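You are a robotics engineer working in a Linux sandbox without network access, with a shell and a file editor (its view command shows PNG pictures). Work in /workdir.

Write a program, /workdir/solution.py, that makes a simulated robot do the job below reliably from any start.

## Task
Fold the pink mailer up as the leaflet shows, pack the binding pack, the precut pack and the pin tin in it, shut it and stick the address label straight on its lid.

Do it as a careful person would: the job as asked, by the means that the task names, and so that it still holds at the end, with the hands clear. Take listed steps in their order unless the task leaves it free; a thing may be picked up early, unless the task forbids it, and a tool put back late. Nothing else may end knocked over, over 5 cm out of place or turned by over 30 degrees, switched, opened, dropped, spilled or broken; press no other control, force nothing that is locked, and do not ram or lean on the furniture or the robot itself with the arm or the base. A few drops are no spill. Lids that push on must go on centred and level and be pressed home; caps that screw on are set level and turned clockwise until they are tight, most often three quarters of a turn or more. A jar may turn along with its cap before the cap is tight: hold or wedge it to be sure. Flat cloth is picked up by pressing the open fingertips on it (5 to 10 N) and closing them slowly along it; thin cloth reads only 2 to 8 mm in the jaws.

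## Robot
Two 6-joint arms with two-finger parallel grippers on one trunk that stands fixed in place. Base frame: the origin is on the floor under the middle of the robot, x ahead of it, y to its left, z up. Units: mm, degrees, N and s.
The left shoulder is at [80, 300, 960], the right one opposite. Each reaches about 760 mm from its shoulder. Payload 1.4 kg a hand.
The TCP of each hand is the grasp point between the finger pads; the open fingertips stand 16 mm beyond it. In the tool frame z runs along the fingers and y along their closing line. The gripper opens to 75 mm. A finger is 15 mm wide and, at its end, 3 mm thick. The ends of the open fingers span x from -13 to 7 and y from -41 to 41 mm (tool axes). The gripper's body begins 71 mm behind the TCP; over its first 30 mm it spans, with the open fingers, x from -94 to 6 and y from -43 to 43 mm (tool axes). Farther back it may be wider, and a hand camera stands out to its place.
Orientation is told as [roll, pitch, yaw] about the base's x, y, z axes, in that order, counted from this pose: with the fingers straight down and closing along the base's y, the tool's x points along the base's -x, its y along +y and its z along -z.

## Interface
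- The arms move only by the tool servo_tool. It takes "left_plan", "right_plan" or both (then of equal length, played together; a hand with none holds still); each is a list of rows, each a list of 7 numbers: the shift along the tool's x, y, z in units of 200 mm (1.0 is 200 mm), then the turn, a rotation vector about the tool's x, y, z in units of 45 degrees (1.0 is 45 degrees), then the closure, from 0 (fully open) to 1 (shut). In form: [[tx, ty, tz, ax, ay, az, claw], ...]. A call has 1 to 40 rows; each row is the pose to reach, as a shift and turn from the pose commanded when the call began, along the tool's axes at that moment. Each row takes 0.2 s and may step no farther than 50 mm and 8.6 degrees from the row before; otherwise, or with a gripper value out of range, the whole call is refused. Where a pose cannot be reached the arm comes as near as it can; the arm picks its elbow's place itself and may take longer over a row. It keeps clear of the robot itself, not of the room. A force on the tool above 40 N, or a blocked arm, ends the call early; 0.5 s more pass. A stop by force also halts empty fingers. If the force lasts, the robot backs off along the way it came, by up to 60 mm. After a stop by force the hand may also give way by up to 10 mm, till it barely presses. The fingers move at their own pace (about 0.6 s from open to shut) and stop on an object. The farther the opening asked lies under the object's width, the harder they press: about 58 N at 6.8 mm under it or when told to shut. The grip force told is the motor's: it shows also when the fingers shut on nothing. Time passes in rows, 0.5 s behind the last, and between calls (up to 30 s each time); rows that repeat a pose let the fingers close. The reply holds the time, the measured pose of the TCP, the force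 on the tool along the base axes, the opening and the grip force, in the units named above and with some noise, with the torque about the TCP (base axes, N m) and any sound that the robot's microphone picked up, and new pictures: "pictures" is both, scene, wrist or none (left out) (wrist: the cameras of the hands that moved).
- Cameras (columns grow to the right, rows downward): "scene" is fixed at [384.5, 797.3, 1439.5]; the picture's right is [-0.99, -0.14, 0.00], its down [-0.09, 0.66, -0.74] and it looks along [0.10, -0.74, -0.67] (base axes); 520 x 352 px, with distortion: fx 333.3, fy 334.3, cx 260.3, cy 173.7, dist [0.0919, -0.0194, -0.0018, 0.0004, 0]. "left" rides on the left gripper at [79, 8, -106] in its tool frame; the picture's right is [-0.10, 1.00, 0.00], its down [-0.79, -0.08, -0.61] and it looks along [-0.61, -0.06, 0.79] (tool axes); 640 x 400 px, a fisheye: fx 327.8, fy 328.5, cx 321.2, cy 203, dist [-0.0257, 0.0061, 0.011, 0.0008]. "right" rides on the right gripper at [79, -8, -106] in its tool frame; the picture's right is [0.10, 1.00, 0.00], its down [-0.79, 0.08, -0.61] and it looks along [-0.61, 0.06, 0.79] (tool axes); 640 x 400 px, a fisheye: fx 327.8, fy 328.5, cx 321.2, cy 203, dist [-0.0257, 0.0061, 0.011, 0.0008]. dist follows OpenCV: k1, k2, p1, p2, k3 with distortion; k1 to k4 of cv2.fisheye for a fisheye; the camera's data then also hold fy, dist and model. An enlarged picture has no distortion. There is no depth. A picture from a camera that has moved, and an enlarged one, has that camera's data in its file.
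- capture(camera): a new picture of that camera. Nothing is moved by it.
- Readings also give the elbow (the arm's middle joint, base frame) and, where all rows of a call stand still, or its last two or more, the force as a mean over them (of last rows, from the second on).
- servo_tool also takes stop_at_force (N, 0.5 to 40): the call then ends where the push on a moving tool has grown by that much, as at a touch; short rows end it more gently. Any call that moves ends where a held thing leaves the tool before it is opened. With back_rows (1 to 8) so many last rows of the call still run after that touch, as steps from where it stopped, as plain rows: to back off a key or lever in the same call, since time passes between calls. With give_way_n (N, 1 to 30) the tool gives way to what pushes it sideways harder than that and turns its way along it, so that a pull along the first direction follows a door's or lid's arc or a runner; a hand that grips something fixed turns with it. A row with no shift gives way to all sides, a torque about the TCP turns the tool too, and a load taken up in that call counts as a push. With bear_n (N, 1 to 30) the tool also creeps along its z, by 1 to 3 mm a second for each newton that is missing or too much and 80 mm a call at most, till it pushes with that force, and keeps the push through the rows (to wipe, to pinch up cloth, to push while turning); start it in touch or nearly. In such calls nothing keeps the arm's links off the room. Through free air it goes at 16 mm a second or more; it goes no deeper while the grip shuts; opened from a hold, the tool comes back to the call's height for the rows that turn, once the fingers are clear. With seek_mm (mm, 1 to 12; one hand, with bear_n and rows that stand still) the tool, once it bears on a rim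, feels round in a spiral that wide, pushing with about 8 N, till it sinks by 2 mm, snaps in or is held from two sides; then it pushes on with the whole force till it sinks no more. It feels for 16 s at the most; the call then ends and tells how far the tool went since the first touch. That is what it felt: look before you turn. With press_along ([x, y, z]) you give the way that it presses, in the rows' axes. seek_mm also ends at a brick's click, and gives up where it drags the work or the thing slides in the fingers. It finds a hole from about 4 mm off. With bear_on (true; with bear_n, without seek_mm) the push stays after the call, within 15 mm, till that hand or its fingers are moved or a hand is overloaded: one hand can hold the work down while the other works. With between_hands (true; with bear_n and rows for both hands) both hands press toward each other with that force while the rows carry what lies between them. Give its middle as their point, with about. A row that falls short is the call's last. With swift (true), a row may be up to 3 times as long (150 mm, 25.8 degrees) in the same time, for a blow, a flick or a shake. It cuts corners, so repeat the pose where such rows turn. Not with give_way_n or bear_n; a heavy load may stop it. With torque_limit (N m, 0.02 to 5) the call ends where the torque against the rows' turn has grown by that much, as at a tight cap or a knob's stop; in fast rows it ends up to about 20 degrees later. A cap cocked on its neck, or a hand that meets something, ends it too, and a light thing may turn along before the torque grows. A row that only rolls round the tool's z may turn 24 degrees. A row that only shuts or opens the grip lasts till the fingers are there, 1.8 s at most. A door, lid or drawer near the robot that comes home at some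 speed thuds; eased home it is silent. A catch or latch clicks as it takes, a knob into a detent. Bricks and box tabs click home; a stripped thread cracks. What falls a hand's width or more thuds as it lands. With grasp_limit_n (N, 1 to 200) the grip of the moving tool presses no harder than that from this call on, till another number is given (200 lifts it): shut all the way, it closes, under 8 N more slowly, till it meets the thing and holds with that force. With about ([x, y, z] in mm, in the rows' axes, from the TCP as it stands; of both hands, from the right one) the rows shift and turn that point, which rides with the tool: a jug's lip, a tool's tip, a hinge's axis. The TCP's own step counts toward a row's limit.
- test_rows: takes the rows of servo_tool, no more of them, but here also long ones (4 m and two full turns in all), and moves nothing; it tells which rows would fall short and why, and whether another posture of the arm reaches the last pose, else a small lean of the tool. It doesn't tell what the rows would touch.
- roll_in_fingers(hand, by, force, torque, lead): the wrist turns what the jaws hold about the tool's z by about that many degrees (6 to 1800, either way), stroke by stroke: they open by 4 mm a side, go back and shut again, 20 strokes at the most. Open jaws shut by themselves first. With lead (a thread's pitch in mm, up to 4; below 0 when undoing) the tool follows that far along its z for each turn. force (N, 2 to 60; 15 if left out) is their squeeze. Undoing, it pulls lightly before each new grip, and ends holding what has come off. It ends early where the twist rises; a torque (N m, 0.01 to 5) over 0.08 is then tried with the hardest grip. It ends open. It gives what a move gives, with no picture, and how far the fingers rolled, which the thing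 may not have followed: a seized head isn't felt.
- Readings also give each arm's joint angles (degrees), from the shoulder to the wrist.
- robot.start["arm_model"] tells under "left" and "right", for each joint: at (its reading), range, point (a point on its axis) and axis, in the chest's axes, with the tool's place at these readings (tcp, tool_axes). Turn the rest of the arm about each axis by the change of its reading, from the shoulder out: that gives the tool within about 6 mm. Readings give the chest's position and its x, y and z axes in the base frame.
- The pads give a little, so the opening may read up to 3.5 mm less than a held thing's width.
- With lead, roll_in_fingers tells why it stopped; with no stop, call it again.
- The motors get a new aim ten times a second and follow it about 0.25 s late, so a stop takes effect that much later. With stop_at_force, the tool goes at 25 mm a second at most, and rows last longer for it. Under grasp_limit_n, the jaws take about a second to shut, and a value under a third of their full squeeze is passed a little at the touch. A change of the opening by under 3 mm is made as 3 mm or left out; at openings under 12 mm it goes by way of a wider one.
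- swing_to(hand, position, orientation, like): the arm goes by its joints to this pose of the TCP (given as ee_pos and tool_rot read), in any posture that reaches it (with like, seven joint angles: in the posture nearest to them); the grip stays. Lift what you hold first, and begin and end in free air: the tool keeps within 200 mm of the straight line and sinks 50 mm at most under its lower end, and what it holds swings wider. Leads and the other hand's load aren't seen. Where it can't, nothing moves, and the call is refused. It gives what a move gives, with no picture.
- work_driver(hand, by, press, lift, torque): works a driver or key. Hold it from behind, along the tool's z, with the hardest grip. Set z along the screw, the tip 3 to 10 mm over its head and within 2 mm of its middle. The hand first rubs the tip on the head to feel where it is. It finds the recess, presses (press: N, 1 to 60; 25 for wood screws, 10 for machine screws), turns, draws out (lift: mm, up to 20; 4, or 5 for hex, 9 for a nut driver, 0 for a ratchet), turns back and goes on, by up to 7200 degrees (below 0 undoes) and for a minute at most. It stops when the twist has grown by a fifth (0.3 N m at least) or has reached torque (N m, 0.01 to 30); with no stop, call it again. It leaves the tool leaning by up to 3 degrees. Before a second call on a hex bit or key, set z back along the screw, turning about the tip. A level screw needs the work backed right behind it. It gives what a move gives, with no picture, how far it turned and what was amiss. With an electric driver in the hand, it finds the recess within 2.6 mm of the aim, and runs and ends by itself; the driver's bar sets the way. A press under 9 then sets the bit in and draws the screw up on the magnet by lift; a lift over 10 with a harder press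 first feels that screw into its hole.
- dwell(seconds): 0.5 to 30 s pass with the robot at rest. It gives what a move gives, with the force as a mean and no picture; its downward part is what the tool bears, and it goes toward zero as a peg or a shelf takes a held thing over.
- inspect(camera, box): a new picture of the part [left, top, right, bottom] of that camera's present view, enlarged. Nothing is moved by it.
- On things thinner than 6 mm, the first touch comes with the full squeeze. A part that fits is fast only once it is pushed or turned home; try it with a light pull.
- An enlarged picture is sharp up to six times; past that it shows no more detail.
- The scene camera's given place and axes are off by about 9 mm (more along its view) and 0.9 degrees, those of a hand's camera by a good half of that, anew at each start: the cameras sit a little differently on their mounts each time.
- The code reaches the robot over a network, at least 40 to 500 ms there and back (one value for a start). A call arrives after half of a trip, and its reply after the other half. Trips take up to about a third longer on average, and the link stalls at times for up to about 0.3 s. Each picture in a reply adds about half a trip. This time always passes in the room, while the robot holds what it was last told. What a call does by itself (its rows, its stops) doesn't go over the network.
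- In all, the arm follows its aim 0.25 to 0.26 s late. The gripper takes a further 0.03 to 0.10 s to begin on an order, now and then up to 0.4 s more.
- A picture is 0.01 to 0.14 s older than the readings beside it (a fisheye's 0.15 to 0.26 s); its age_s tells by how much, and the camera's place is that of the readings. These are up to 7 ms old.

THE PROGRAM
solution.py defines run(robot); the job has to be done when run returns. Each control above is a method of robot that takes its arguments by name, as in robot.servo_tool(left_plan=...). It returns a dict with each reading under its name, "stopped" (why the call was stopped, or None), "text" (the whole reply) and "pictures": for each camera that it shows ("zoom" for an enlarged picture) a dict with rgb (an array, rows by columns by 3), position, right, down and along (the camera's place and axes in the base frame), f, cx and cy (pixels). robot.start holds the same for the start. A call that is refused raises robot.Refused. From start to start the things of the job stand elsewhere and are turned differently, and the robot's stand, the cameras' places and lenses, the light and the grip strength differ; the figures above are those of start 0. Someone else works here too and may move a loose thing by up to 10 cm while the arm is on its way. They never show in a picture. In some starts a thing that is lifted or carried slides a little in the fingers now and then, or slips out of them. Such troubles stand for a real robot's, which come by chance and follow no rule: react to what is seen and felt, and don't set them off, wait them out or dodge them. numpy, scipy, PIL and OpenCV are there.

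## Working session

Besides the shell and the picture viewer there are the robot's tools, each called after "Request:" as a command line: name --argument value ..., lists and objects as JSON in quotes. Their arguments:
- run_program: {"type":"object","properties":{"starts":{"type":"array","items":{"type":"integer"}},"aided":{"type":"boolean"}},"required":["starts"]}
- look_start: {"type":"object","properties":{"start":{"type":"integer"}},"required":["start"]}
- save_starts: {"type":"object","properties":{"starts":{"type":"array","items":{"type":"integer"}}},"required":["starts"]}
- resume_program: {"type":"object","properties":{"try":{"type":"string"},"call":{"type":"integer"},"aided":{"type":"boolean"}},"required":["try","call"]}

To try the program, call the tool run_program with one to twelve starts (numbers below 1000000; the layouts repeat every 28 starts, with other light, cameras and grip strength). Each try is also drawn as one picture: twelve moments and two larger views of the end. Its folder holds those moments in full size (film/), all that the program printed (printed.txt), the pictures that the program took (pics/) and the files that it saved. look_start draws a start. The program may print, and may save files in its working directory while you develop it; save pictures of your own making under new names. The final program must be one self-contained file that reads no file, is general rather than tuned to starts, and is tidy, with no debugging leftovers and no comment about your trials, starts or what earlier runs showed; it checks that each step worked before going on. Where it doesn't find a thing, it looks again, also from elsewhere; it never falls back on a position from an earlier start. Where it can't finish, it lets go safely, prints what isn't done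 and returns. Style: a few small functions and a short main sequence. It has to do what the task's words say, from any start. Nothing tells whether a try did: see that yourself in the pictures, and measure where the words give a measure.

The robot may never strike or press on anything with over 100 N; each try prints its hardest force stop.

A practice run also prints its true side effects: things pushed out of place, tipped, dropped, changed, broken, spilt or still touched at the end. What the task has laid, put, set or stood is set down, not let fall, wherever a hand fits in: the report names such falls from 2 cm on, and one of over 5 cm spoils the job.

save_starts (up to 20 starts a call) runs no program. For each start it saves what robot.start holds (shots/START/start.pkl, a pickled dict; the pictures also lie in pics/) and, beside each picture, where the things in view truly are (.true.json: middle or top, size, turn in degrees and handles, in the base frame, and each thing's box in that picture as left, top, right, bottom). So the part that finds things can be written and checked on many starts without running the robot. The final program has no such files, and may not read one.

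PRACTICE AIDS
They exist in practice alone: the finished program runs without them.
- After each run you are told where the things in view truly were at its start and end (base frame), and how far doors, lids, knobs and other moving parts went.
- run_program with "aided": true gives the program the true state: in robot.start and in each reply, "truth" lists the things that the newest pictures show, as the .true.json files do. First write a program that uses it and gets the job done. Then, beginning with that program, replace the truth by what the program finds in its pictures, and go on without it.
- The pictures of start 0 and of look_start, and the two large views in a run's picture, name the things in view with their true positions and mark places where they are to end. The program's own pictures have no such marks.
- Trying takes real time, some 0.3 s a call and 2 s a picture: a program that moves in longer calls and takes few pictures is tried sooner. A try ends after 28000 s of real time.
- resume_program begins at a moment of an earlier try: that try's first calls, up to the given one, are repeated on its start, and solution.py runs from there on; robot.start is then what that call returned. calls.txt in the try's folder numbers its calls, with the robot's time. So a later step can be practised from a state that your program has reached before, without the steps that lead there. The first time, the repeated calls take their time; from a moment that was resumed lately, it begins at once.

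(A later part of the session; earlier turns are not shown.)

```bash
cd /workdir && ls final tools exp src && wc -l final/*.py
```

```text
exp:
cal.py
e1.py
e10.py
e11.py
e12.py
e13.py
e14.py
e15.py
e16.py
e17.py
e18.py
e19.py
e2.py
e20.py
e21.py
e22.py
e23.py
e24.py
e25.py
e26.py
e27.py
e28.py
e29.py
e3.py
e30.py
e31.py
e32.py
e4.py
e5.py
e6.py
e7.py
e8.py
e9.py
f1.py
f2.py
steps.py
steps2.py
steps3.py
steps4.py
steps_old.py

final:
a_math.py
b_arm.py
c_mailer.py
d_rig.py
dev.py
e_view.py
f_see.py
g_calibrate.py
h_bench.py
i_poses.py
j_plan.py

src:
blank.py
cam.py
dev2.py
dev3.py
dev4.py
dev_geo.py
dev_motion.py
kin.py

tools:
b.sh
calib1.py
calib2.py
calib3.py
common.py
design.py
dry.py
edges.py
fit0.py
lp.py
mk.sh
mkcal.py
montage.py
o.sh
off.py
plot.py
prof.py
selfcol.py
selfcol2.py
side.py
stiff.py
tops.py
trace.py
truths.py
tune.py
x.sh
  124 final/a_math.py
  108 final/b_arm.py
  113 final/c_mailer.py
  213 final/d_rig.py
   75 final/dev.py
   93 final/e_view.py
  172 final/f_see.py
  112 final/g_calibrate.py
  134 final/h_bench.py
   72 final/i_poses.py
   84 final/j_plan.py
 1300 total
```

```bash
cd /workdir && cat final/a_math.py final/b_arm.py final/c_mailer.py
```

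```text
"""Folds a flat mailer into a box, packs it, shuts it and labels it.

Lengths are in mm, angles in degrees and forces in N. A pose is a 4 x 4 matrix. The mailer's own frame has its
origin under the middle of its floor, u to its right and v towards its lid.
"""
import itertools

import cv2
import numpy as np
from scipy.optimize import least_squares
from scipy.spatial import cKDTree
from scipy.spatial.transform import Rotation

TABLE = 740.0
X, Y, UP = XYZ = np.eye(3)
EYE = np.eye(4)
DOWN = np.diag([-1.0, 1.0, -1.0])


class Failed(Exception):
    """A step did not work."""


# ---------------------------------------------------------------- poses

def vec(*a):
    return np.array(a, float)


def norm(v):
    return np.linalg.norm(v, axis=-1)


def unit(v):
    return np.asarray(v, float) / np.maximum(norm(v), 1e-9)[..., None]


def sin(deg):
    return np.sin(np.radians(deg))


def cos(deg):
    return np.cos(np.radians(deg))


def heading(v):
    return np.degrees(np.arctan2(v[..., 1], v[..., 0]))


def wrapped(deg, period=360):
    return (deg + period / 2) % period - period / 2


def rot(axis, deg):
    x, y, z = axis
    K = np.array([[0, -z, y], [z, 0, -x], [-y, x, 0]])
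    deg = np.asarray(deg, float)[..., None, None]
    return XYZ + sin(deg) * K + (1 - cos(deg)) * (K @ K)


def rotvec(R):
    return np.degrees(Rotation.from_matrix(R).as_rotvec())


def pose(p=(0, 0, 0), R=XYZ):
    p = np.asarray(p, float)
    T = np.zeros(np.broadcast_shapes(p.shape[:-1], R.shape[:-2]) + (4, 4))
    T[..., :3, :3], T[..., :3, 3], T[..., 3, 3] = R, p, 1
    return T


def nudge(x):
    """The pose that shifts by x[:3] and turns by the rotation vector x[3:]."""
    return pose(x[..., :3], Rotation.from_rotvec(np.radians(x[..., 3:6])).as_matrix())


def change(A, B):
    """The nudge that leads from pose A to pose B."""
    D = inv(A) @ B
    return np.concatenate([D[..., :3, 3], rotvec(D[..., :3, :3])], -1)


def inv(T):
    return np.linalg.inv(T)


def apply(T, p):
    p = np.asarray(p, float)
    if p.ndim == 1:
        return T[..., :3, :3] @ p + T[..., :3, 3]
    return p @ np.swapaxes(T[..., :3, :3], -1, -2) + T[..., None, :3, 3]


def about(p, axis, deg):
    R = rot(axis, deg)
    return pose(p - R @ np.asarray(p, float), R)


def lying(x, y, yaw):
    """The pose of a thing on the table."""
    return pose(np.stack(np.broadcast_arrays(x, y, TABLE), -1), rot(UP, yaw))


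def yaw_of(T):
    return heading(T[..., :2, 0])


def between(A, B, t, centre=(0, 0, 0)):
    """Part of the way from A to B, with the given point on a straight line."""
    C = pose(centre)
    return A @ C @ nudge(np.multiply.outer(t, change(A @ C, B @ C))) @ inv(C)


def lifted(T, height):
    return pose(np.multiply.outer(height, UP)) @ T


def backed(T, way):
    return T @ pose(np.multiply.outer(way, -UP))


def grid(*ranges):
    return np.stack(np.meshgrid(*ranges, indexing='ij'), -1).reshape(-1, len(ranges))


# ---------------------------------------------------------------- the arms' geometry

TIP = vec(1, 0, 18)
WRIST = vec(-44, 0, -166.3)
Q_LOW = vec(-148, -88, 2, -88, 2, -118)
Q_HIGH = vec(173, 118, 175, 88, 178, 118)
Q_MIDDLE = vec(35, 35, 90, 45, 90, 0)
STIFFNESS = vec(80, 80, 80, 15, 10, 10)
# Balls (centre, radius) that cover the hand, in the tool frame, and the arm's links, with all joints at zero.
HAND_BALLS = np.array([
    (0, 0, 8, 9), (-20, 0, -30, 18), (-10, 30, -70, 15), (-10, -30, -70, 15), (-85, 32, -68, 14), (-85, -32, -68, 14),
    (-48, 25, -70, 18), (-48, -25, -70, 18), (-44, 0, -110, 29), (82, 0, -120, 22), (35, 0, -112, 12), (*WRIST, 33)])
LINK_BALLS = np.array([
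    (-15, 0, 1543, 28), (-50, 0, 1543, 32), (-50, 0, 1518, 32), (20, 14, 1473, 36), (20, -14, 1473, 36),
    (32, 0, 1420, 30), (46, 0, 1362, 30), (63, 0, 1294, 32), (80, 0, 1224, 42), (80, 0, 1140, 36), (80, 0, 1060, 36)])
BALL_LINKS = [3, 3, 3, 3, 3, 2, 2, 2, 2, 1, 1]
RADII = np.r_[HAND_BALLS[:, 3], LINK_BALLS[:, 3]]


def axes(z, y):
    """The orientation with this z axis and its y axis nearest to y."""
    x = unit(np.cross(y, z))
    return np.column_stack([x, np.cross(unit(z), x), unit(z)])


def lean(towards, tilt, roll=0, rake=0):
    """Fingers that point down, tilted towards a heading, rolled about themselves and raked in their own plane."""
    return rot(UP, towards) @ rot(Y, -np.asarray(tilt)) @ rot(UP, roll) @ DOWN @ rot(Y, -np.asarray(rake))


def at(p, R, point=TIP):
    """The tool pose with orientation R that brings a point of the tool to p."""
    return pose(p - R @ point, R)


def finger(y):
    """The end of the finger whose pad lies at y in the tool frame."""
    return TIP + y * Y


class Arm:
    """Kinematics of one arm; side is 1 for the left and -1 for the right."""

    def __init__(self, side):
        self.side, self.trunk = side, EYE
        self.mount = vec(0, 300 * side, 0)
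        self.points = self.mount + [(60, 0, 919), (80, 0, 960), (80, 0, 1224), (20, 0, 1469), (20, 0, 1543), (20, 0, 1543)]
        self.axes = np.array([-side * UP, Y, Y, Y, -side * X, Y])
        self.tool = pose((64, 133.7 * side, 1543), rot(X, 90 * side))

    def links(self, q):
        turns = [about(p, a, q[..., k]) for k, (p, a) in enumerate(zip(self.points, self.axes))]
        return self.trunk @ np.stack(list(itertools.accumulate(turns, np.matmul)), -3)

    def forward(self, q):
        return self.links(q)[..., 5, :, :] @ self.tool

    def solve(self, T):
        """The joint angles for a tool pose, and their margin to the limits (below 0: out of reach)."""
        T = inv(self.trunk) @ T
        w = apply(T, WRIST) - self.mount - (60, 0, 960)
        turn = heading(w)
        R = rot(UP, -turn) @ T[..., :3, :3]
        pitch = heading(R[..., [2, 0], 2])
        out = np.hypot(w[..., 0], w[..., 1]) - 20 - 74 * sin(pitch)
        up = w[..., 2] - 74 * cos(pitch)
        span, upper, fore, crook = np.hypot(out, up), 264.0, 252.24, 13.76
        bend = np.degrees(np.arccos(np.clip((span ** 2 - upper ** 2 - fore ** 2) / (2 * upper * fore), -1, 1)))
        shoulder = np.degrees(np.arctan2(out, up) - np.arctan2(fore * sin(bend), upper + fore * cos(bend)))
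        swivel = np.degrees(np.arccos(np.clip(-self.side * R[..., 1, 2], -1, 1)))
        roll = self.side * heading((rot(Y, -pitch) @ R)[..., 0, :2])
        q = np.stack([-self.side * turn, shoulder, bend + crook, wrapped(pitch - shoulder - bend - crook), swivel, roll], -1)
        return q, np.minimum(self.margin(q), (upper + fore - 6 - span) / 2)

    def margin(self, q):
        return np.minimum(q - Q_LOW, Q_HIGH - q).min(-1)

    def balls(self, q):
        links = self.links(q)
        centres = np.c_[LINK_BALLS[:, :3] + self.mount, np.ones(len(LINK_BALLS))]
        arm = (links[..., BALL_LINKS, :3, :] @ centres[:, :, None])[..., 0]
        return np.concatenate([apply(links[..., 5, :, :] @ self.tool, HAND_BALLS[:, :3]), arm], -2)

    def jacobian(self, q, point):
        """How a point of the tool moves with each joint, in mm per radian."""
        links = self.links(q)
        axis = (links[:, :3, :3] @ self.axes[:, :, None])[..., 0]
        origin = (links[:, :3, :3] @ self.points[:, :, None])[..., 0] + links[:, :3, 3]
        return np.cross(axis, apply(links[5] @ self.tool, point) - origin)

    def loaded(self, T, force, point=TIP):
        """The pose to aim at so that the soft arm, with its tool at T, pushes with this force."""
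        q = self.solve(T)[0]
        return self.forward(q + np.degrees(self.jacobian(q, point) @ force / 1000 / STIFFNESS))

    def compliance(self, T, point):
        J = self.jacobian(self.solve(T)[0], point)
        return J.T @ (J / STIFFNESS[:, None]) / 1000


def stand_gap(shapes):
    return (np.hypot(np.maximum(shapes[..., 0] - 160, 0), np.maximum(shapes[..., 2] - 875, 0)) - RADII).min((-1, -2))


def arm_gap(a, b):
    return (norm(a[..., :, None, :] - b[..., None, :, :]) - RADII[:, None] - RADII).min((-1, -2, -3))


# ---------------------------------------------------------------- the mailer

def mirrored(half):
    return half + [(-u, v) for u, v in half[::-1] if u]


def cut_pattern():
    """name -> (parent, point on the crease, way the panel lies from it, outline), as the blank lies flat."""
    panels = {
        'floor': (None, (0, 0), (0, 1), mirrored([(93.3, -58.5), (93.3, 58.5)])),
        'front': ('floor', (0, -58.5), (0, -1), mirrored([(0, -109.3), (7, -112.5), (10.2, -119.7), (90.6, -119.7), (91, -58.5)])),
        'back': ('floor', (0, 58.5), (0, 1), mirrored([(91, 58.5), (90.6, 120.5)])),
        'lid': ('back', (0, 120.5), (0, 1), mirrored([(85, 120.5), (85, 235.1)])),
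        'tuck': ('lid', (0, 235.1), (0, 1), mirrored([(81, 235.1), (80.5, 273.6), (75.6, 283.6), (64.9, 291.2)]))}
    ear = [(91, 60.5), (139, 59.8), (144.8, 64.2), (144.7, 102.5), (120.3, 116.2), (91, 118.4)]
    wing = [(85, 121.5), (102.2, 127.3), (116.2, 138.5), (130.9, 157.3), (138.7, 172.6), (138.4, 211.2), (85, 230)]
    for side, s in (('left ', -1), ('right ', 1)):
        for name, parent, crease, outline in (
                ('outer', 'floor', 93.3, [(93.3, -59.2), (155.4, -59.2), (155.4, 59.2), (93.3, 59.2)]),
                ('top', side + 'outer', 155.4, [(155.4, -56.3), (160.1, -56.3), (160.1, 56.3), (155.4, 56.3)]),
                ('inner', side + 'top', 160.1, [(160.1, -56.1), (220, -53.2), (220, 53.2), (160.1, 56.1)]),
                ('front ear', 'front', 91, [(u, -v) for u, v in ear]),
                ('back ear', 'back', 91, ear),
                ('wing', 'lid', 85, wing)):
            panels[side + name] = (parent, (s * crease, 0), (s, 0), [(s * u, v) for u, v in outline])
    return panels


def panel_map():
    """The index of the panel at each half millimetre of the blank, -1 beside it."""
    image = np.full((1200, 1200), -1, np.int16)
    for k, panel in enumerate(PANELS.values()):
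        cv2.fillPoly(image, [np.int32(np.round(2 * np.array(panel[3]) + 600))], k)
    return image


def panel_at(p):
    cell = np.clip(np.round(2 * p[..., :2] + 600), 0, 1199).astype(int)
    return PANEL_MAP[cell[..., 1], cell[..., 0]]


def rim_points(spacing=5):
    """Points along all panels' edges: their panel, their place and the way out of the panel."""
    rows = []
    for k, panel in enumerate(PANELS.values()):
        corners = np.array(panel[3], float)
        turning = np.sign(cv2.contourArea(np.float32(corners), True))
        for a, b in zip(corners, np.roll(corners, -1, 0)):
            n = int(norm(b - a) / spacing)
            out = turning * unit((b - a)[::-1] * (1, -1))
            rows += [(k, *(a + (b - a) * (i + 0.5) / n), 1, *out, 0) for i in range(n)]
    rows = np.array(rows)
    return rows[:, 0].astype(int), rows[:, 1:4], rows[:, 4:]


def folded(angles):
    """Where each panel's flat points go, in the mailer's frame, when the creases stand at these angles."""
    frames = {None: EYE}
    for name, (parent, point, (u, v), _) in PANELS.items():
        frames[name] = frames[parent] @ about((*point, 1), (v, -u, 0), angles.get(name, 0))
    return np.array([frames[name] for name in PANELS])


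def placed(frames, panel, points):
    return np.einsum('nij,nj->ni', frames[panel, :3, :3], points) + frames[panel, :3, 3]


def panel_frame(name, angles):
    return folded(angles)[NAMES.index(name)]


def surface(angles):
    return placed(folded(angles), panel_at(SURFACE), SURFACE)


PANELS = cut_pattern()
NAMES = list(PANELS)
PANEL_MAP = panel_map()
RIM_PANEL, RIM, RIM_OUT = rim_points()
SURFACE = np.vstack([grid(np.arange(-216, 217, 12), np.arange(-114, 292, 12), [1]), (RIM - 1.5 * RIM_OUT)[::3]])
SURFACE = SURFACE[panel_at(SURFACE) >= 0]
HEART = vec(0, 55, 0)


class Crease:
    """A crease, in the mailer's frame; angles count from the flat flap towards the side it folds to."""

    def __init__(self, name, along, angles):
        parent, point, (u, v), _ = PANELS[name]
        F = panel_frame(parent, angles)
        self.origin = apply(F, vec(*point, 1) + along * vec(abs(v), abs(u), 0))
        self.flat, self.normal = F[:3, :3] @ (u, v, 0), F[:3, 2]

    def way(self, angle):
        return self.flat * cos(angle) + self.normal * sin(angle)

    def point(self, out, up):
        return self.origin + self.flat * out + self.normal * up

    def arc(self, angle, radius, behind=0):
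        return self.origin + self.way(angle) * radius - self.way(angle + 90) * behind


class Mailer:
    """What is known of the mailer: its pose and its creases' angles."""

    def __init__(self, M):
        self.M, self.angles = M, dict.fromkeys(NAMES[1:], 0.0)

    def points(self):
        return apply(self.M, surface(self.angles))
```

```bash
cd /workdir && cat final/d_rig.py final/e_view.py
```

```text
# ---------------------------------------------------------------- moving the hands

class Hand(Arm):
    """One arm with its gripper. Poses are true ones; its flaws tell how they differ from the motors' readings."""

    def __init__(self, rig, name, side):
        super().__init__(side)
        self.rig, self.name = rig, name
        self.motors, self.flaws = Arm(side), np.zeros(18)
        self.aim, self.gap = self.reading(), self.opening()
        self.camera = inv(self.aim) @ camera_pose(rig.reply['pictures'][name])
        self.grip = None

    @property
    def other(self):
        return self.rig.right if self.side > 0 else self.rig.left

    def reading(self):
        turn = Rotation.from_euler('xyz', self.rig.reply[self.name + '_tool_rot'], degrees=True)
        return pose(self.rig.reply[self.name + '_ee_pos'], turn.as_matrix() @ DOWN)

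    def opening(self):
        return self.rig.reply[self.name + '_finger_gap']

    def joints(self, motor_pose=None):
        q = self.motors.solve(self.reading() if motor_pose is None else motor_pose)[0]
        return q + slack(q, self.flaws)

    def motor_joints(self, q):
        return q - slack(q - slack(q, self.flaws), self.flaws)

    def margin(self, q):
        return self.motors.margin(self.motor_joints(q))

    def shapes(self, q):
        """The arm's balls as they truly lie, and as the robot, which keeps clear of itself, believes them to."""
        return np.stack([self.balls(q), self.motors.balls(self.motor_joints(q))], -3)

    def room(self, q, gap, things, load=0):
        """How far the arm and its load stay from the table and from a tree of points, and how far from the stand."""
        fingers = [(0, y, z) for y in (gap / 2 + 2, -gap / 2 - 2) for z in (10, -20)] + [(-45, 0, -35), (0, 0, 10)]
        shapes, radii = self.shapes(q), np.r_[RADII[1:], 7, 12, 7, 12, 20, load or -99]
        centres = np.concatenate([shapes[..., 0, 1:, :], apply(self.forward(q), fingers)], -2)
        away = things.query(centres, distance_upper_bound=150)[0].clip(0, 150)
        return (centres[..., 2] - TABLE - radii).min(-1), (away - radii).min(-1), stand_gap(shapes)

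    def pose(self):
        return self.forward(self.joints())

    def target(self):
        return self.forward(self.joints(self.aim))

    def motor_pose(self, T):
        q, margin = self.solve(T)
        if margin < -4:
            raise Failed(f'the {self.name} hand cannot reach its work')
        return self.motors.forward(self.motor_joints(q))

    def move(self, *stops, **options):
        return self.rig.move({self: stops}, **options)

    def set_gap(self, gap, hold=2, **options):
        return self.move((self.target(), gap), hold=hold, **options)

    def pinch(self, force):
        """Shuts the fingers where they are; returns the thickness of what they hold."""
        self.set_gap(0, hold=6, grasp_limit_n=force)
        return self.opening()

    def settle(self):
        """Tells the robot the aimed pose outright, so that small steps do not add up to an error."""
        turn = Rotation.from_matrix(self.aim[:3, :3] @ DOWN).as_euler('xyz', degrees=True)
        try:
            self.rig.call('swing_to', hand=self.name, position=self.aim[:3, 3].tolist(), orientation=turn.tolist())
        except self.rig.robot.Refused:
            pass

    def steer(self, stops, frame=EYE, push=None, limit=4, within=99, point=TIP, **options):
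        """Follows stops (pose, gap, directions); the push along the directions grows until the tool keeps up."""
        push = np.zeros(len(stops[0][2])) if push is None else push
        for T, gap, ways in stops:
            for _ in range(4):
                F = frame() if callable(frame) else frame
                D = np.asarray(ways) @ F[:3, :3].T
                self.move((self.loaded(F @ T, push @ D, point), gap), **options)
                lag = D @ (apply(F @ T, point) - apply(self.pose(), point))
                push = push + 0.7 * np.linalg.solve(D @ self.compliance(F @ T, point) @ D.T, lag)
                push *= min(1, limit / (norm(push) + 1e-9))
                if norm(lag) < within:
                    break
        return push

    def reach(self, T, within=2, **options):
        self.steer([(T, self.gap, XYZ)], limit=3, within=within, hold=1, **options)

    def travel(self, T, gap=None, load=0):
        """Goes through free air to T, round whatever is in the way; load is the radius of what the hand carries."""
        gap = self.gap if gap is None else gap
        postures = find_route(self, self.joints(self.aim), self.solve(T)[0], max(gap, self.gap), load)
        self.move(*[(P, gap) for P in self.forward(postures[1:-1])], (T, gap), step=45, careful=load > 0)
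        self.settle()

    def rest(self):
        T = at((70, 540 * self.side, 955), lean(88 * self.side, 0))
        if norm(change(self.target(), T)) > 30:
            self.travel(T)


def slack(q, flaws):
    return flaws[:6] + flaws[12:] * np.radians(q - Q_MIDDLE)


class Rig:
    """The robot, and what it knows of its workplace."""

    def __init__(self, robot):
        self.robot, self.reply, self.heard = robot, robot.start, ''
        self.hands = self.left, self.right = Hand(self, 'left', 1), Hand(self, 'right', -1)
        self.scene = View(robot.start['pictures']['scene'])
        self.scene_flaws, self.trunk_flaws = np.zeros(6), np.zeros(3)
        self.tints, self.sightings = {}, []
        self.box = self.bench = None
        self.packs, self.places = new_packs(), {}

    def things(self, *but):
        """A tree of points on all that stands in the hands' way."""
        known = [self.box, self.bench] + [pack for pack in self.packs if pack.T is not None]
        points = np.vstack([(0, 0, 0)] + [thing.points() for thing in known if thing and thing not in but])
        return cKDTree(points[abs(points[:, 2] - TABLE) > 5])

    def call(self, tool, **arguments):
        reply = getattr(self.robot, tool)(**arguments)
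        if 'left_ee_pos' in reply:
            self.reply = reply
        self.heard += reply.get('heard') or ''
        return reply

    def wait(self, seconds):
        self.call('dwell', seconds=seconds)

    def move(self, paths, step=25, hold=0, careful=False, **options):
        """Moves hands together along their stops, each a pose or (pose, gap); careful: a lost hold is a failure."""
        ends = {}
        for hand, stops in paths.items():
            stops = [s if isinstance(s, tuple) else (s, hand.gap) for s in stops]
            ends[hand] = [(hand.motor_pose(T), gap) for T, gap in stops]
        rows = in_rows(ends, step, hold)
        for _ in range(40):
            count = self.play({hand: r[:40] for hand, r in rows.items()}, options)
            lost = self.reply['stopped']
            if lost:
                kept = {hand: [(hand.aim, hand.gap)] * len(next(iter(rows.values()))) for hand in self.hands}
                for hand in self.hands:
                    hand.aim = hand.reading()
                if careful or 'held thing' not in lost:
                    raise Failed(lost)
                rows = in_rows({hand: r[count - 1:] for hand, r in (kept | rows).items()}, 45, 0)
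            else:
                rows = {hand: r[count:] for hand, r in rows.items()}
            if not all(rows.values()):
                return

    def play(self, rows, options):
        """Plays up to 40 rows; returns how many were begun."""
        plans = {}
        for hand, stops in rows.items():
            steps = change(hand.aim, np.array([T for T, _ in stops])) / (200, 200, 200, 45, 45, 45)
            plans[hand.name + '_plan'] = np.c_[steps, [np.clip(1 - gap / 75, 0, 1) for _, gap in stops]].tolist()
            hand.aim, hand.gap = stops[-1]
        reply = self.call('servo_tool', **plans, **options)
        for hand in rows:
            if any(key.startswith(hand.name + ' hand out of reach') for key in reply):
                hand.aim = hand.reading()
                raise Failed(f'the {hand.name} hand fell short of its way')
        words = (reply['stopped'] or '').split()
        return int(words[words.index('row') + 1].rstrip(':')) if 'row' in words else len(stops)


def in_rows(ends, step, hold):
    """Cuts the hands' stops into rows that are short enough for the robot."""
    starts = {hand: [(hand.aim, hand.gap)] + stops[:-1] for hand, stops in ends.items()}
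    legs = {hand: change(*(np.array([T for T, _ in stops]) for stops in (starts[hand], ends[hand]))) for hand in ends}
    turn = 8.4 if step > 40 else 7
    counts = np.max([np.maximum(norm(d[:, :3]) / step, norm(d[:, 3:]) / turn) for d in legs.values()], 0).astype(int) + 1
    rows = {hand: [(T @ nudge(d * i / n), gap + (last - gap) * i / n)
                   for (T, gap), (_, last), d, n in zip(starts[hand], ends[hand], legs[hand], counts) for i in range(1, n + 1)]
            for hand in ends}
    return {hand: r + r[-1:] * hold for hand, r in rows.items()}


def find_route(hand, first, last, gap, load):
    """Postures that lead from one to another, clear of the table, what is on it, the stand and the other arm."""
    things, other = hand.rig.things(), hand.other.shapes(hand.other.joints())

    def judge(vias):
        ends = [first, *np.clip(vias, Q_LOW + 8, Q_HIGH - 8).reshape(-1, 6), last]
        q = np.vstack([first] + [np.linspace(a, b, int(abs(b - a).max() / 3.5) + 2)[1:] for a, b in zip(ends, ends[1:])])
        room, tool = np.min([*hand.room(q, gap, things, load), arm_gap(hand.shapes(q), other)], 0), hand.forward(q)
        wanted = np.minimum(*(room[k] + 0.2 * norm(tool[:, :3, 3] - tool[k, :3, 3]) for k in (0, -1)))
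        return (room - np.minimum(wanted, 25)).min(), q

    drawn, chance = vec(0, -22, 8, 10, 0, 0), np.random.default_rng(0)
    plain = [np.empty((0, 6)), [first + drawn, last + drawn], [first + drawn], [last + drawn]]
    wider = ([q + k * drawn + chance.normal(0, 5 * k, 6) * (1, 0.6, 1.5, 2, 2, 2) for q in (first, last)]
             for k in np.linspace(0.5, 3, 150))
    best = (-np.inf, None)
    for vias in itertools.chain(plain, wider):
        best = max(best, judge(np.array(vias)), key=lambda route: route[0])
        if best[0] > -4:
            break
    return best[1]


# ---------------------------------------------------------------- pictures

def camera_pose(picture):
    u, _, vt = np.linalg.svd(np.column_stack([picture['right'], picture['down'], picture['along']]))
    return pose(picture['position'], u @ vt)


class View:
    """A picture with its lens; T is the camera's pose."""

    def __init__(self, picture):
        self.rgb, self.T = picture['rgb'], camera_pose(picture)
        self.focus = vec(picture['f'], picture.get('fy') or picture['f'])
        self.centre = vec(picture['cx'], picture['cy'])
        self.fisheye = picture.get('model') == 'fisheye'
        self.lens = picture.get('dist', np.zeros(5))

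    def project(self, points):
        p = (points - self.T[:3, 3]) @ self.T[:3, :3]
        k = self.lens
        if self.fisheye:
            angle = np.arctan2(norm(p[..., :2]), p[..., 2])
            xy = unit(p[..., :2]) * (angle * np.polyval([*k[3::-1], 1], np.minimum(angle ** 2, 1.8)))[..., None]
        else:
            xy = p[..., :2] / np.maximum(p[..., 2:], 1)
            r2 = np.minimum((xy ** 2).sum(-1, keepdims=True), 2)
            xy = xy * (np.polyval([k[4], k[1], k[0], 1], r2) + 2 * xy @ [[k[3]], [k[2]]]) + r2 * (k[3], k[2])
        return np.float32(xy * self.focus + self.centre)

    def sample(self, image, pixels, outside=0):
        """The image's values at these pixels (an array of rows of them)."""
        return cv2.remap(image, pixels, None, cv2.INTER_LINEAR, borderValue=outside)

    def develop(self, tint, hands):
        """Takes the colour cast out, and marks what is pink, what the arms leave clear and what is not dark either."""
        self.colour = cv2.GaussianBlur(np.float32(self.rgb / tint), (0, 0), 0.7)
        self.light = self.colour.mean(2)
        self.red, self.blue = ((self.colour[..., k] - self.colour[..., 1]) / (self.light + 20) for k in (0, 2))
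        self.pink = np.min([self.red + self.blue, 4 * self.blue + 0.25, 2.5 * self.red], 0)
        self.bright = np.percentile(self.light, 80)
        self.clear = np.ones(self.light.shape, np.float32)
        for hand in hands:
            self.hide(hand.balls(hand.joints())[-8:], RADII[-8:])
        self.open = self.clear * cv2.erode(np.float32(self.light > 0.4 * self.bright), np.ones((3, 3)))
        return self

    def hide(self, balls, radii):
        away = norm(balls - self.T[:3, 3])
        ahead = (balls - self.T[:3, 3]) @ self.T[:3, 2] > np.maximum(0.3 * away, 2 * radii)
        pixels, sizes = np.int32(self.project(balls)).tolist(), self.focus[0] * (2.4 * radii + 8) / away
        for k in np.flatnonzero(ahead[1:] & ahead[:-1]):
            cv2.line(self.clear, pixels[k], pixels[k + 1], 0, int(sizes[k:k + 2].max()))

    def plan(self, image, points):
        """The image's values at a grid of points; 0 where they are not in view."""
        return self.sample(image, self.project(points))


def tint_of(rgb):
    """The colour cast of a picture, from its bright and nearly grey parts."""
    pixels = cv2.blur(np.float32(rgb), (3, 3))[::4, ::4].reshape(-1, 3) + 4
    red, _, blue = np.log(pixels / pixels[:, 1:2]).T
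    grey = (pixels[:, 1] > 90) & (pixels.max(1) < 250) & (red + blue < 0.1) & (abs(red - 0.1) < 0.2) & (blue > -0.4)
    if grey.sum() < 50:
        return vec(1.1, 1, 0.9)
    return np.exp([np.median(red[grey]), 0, np.percentile(blue[grey], 65)])


def photograph(rig, camera, reply):
    """The reply's picture, from where the camera truly is."""
    view = View(next(iter(reply['pictures'].values())))
    if camera == 'scene':
        view.T = rig.scene.T @ nudge(rig.scene_flaws) @ inv(rig.scene.T) @ view.T
    else:
        hand = getattr(rig, camera)
        view.T = hand.pose() @ hand.camera @ nudge(hand.flaws[6:12])
    return view.develop(rig.tints.setdefault(camera, tint_of(view.rgb)), rig.hands)


def hand_view(hand):
    hand.move(hand.target(), hold=2)
    return photograph(hand.rig, hand.name, hand.rig.call('capture', camera=hand.name))


def scene_view(rig, points=None):
    """The scene camera's picture, enlarged about these points if any are given."""
    if points is None:
        return photograph(rig, 'scene', rig.call('capture', camera='scene'))
    pixels, size = rig.scene.project(points), rig.scene.rgb.shape[1::-1]
    low, high = np.clip(pixels.min(0) - 20, 0, np.subtract(size, 60)), np.clip(pixels.max(0) + 20, 60, size)
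    return photograph(rig, 'scene', rig.call('inspect', camera='scene', box=np.int32([*low, *high]).tolist()))
```

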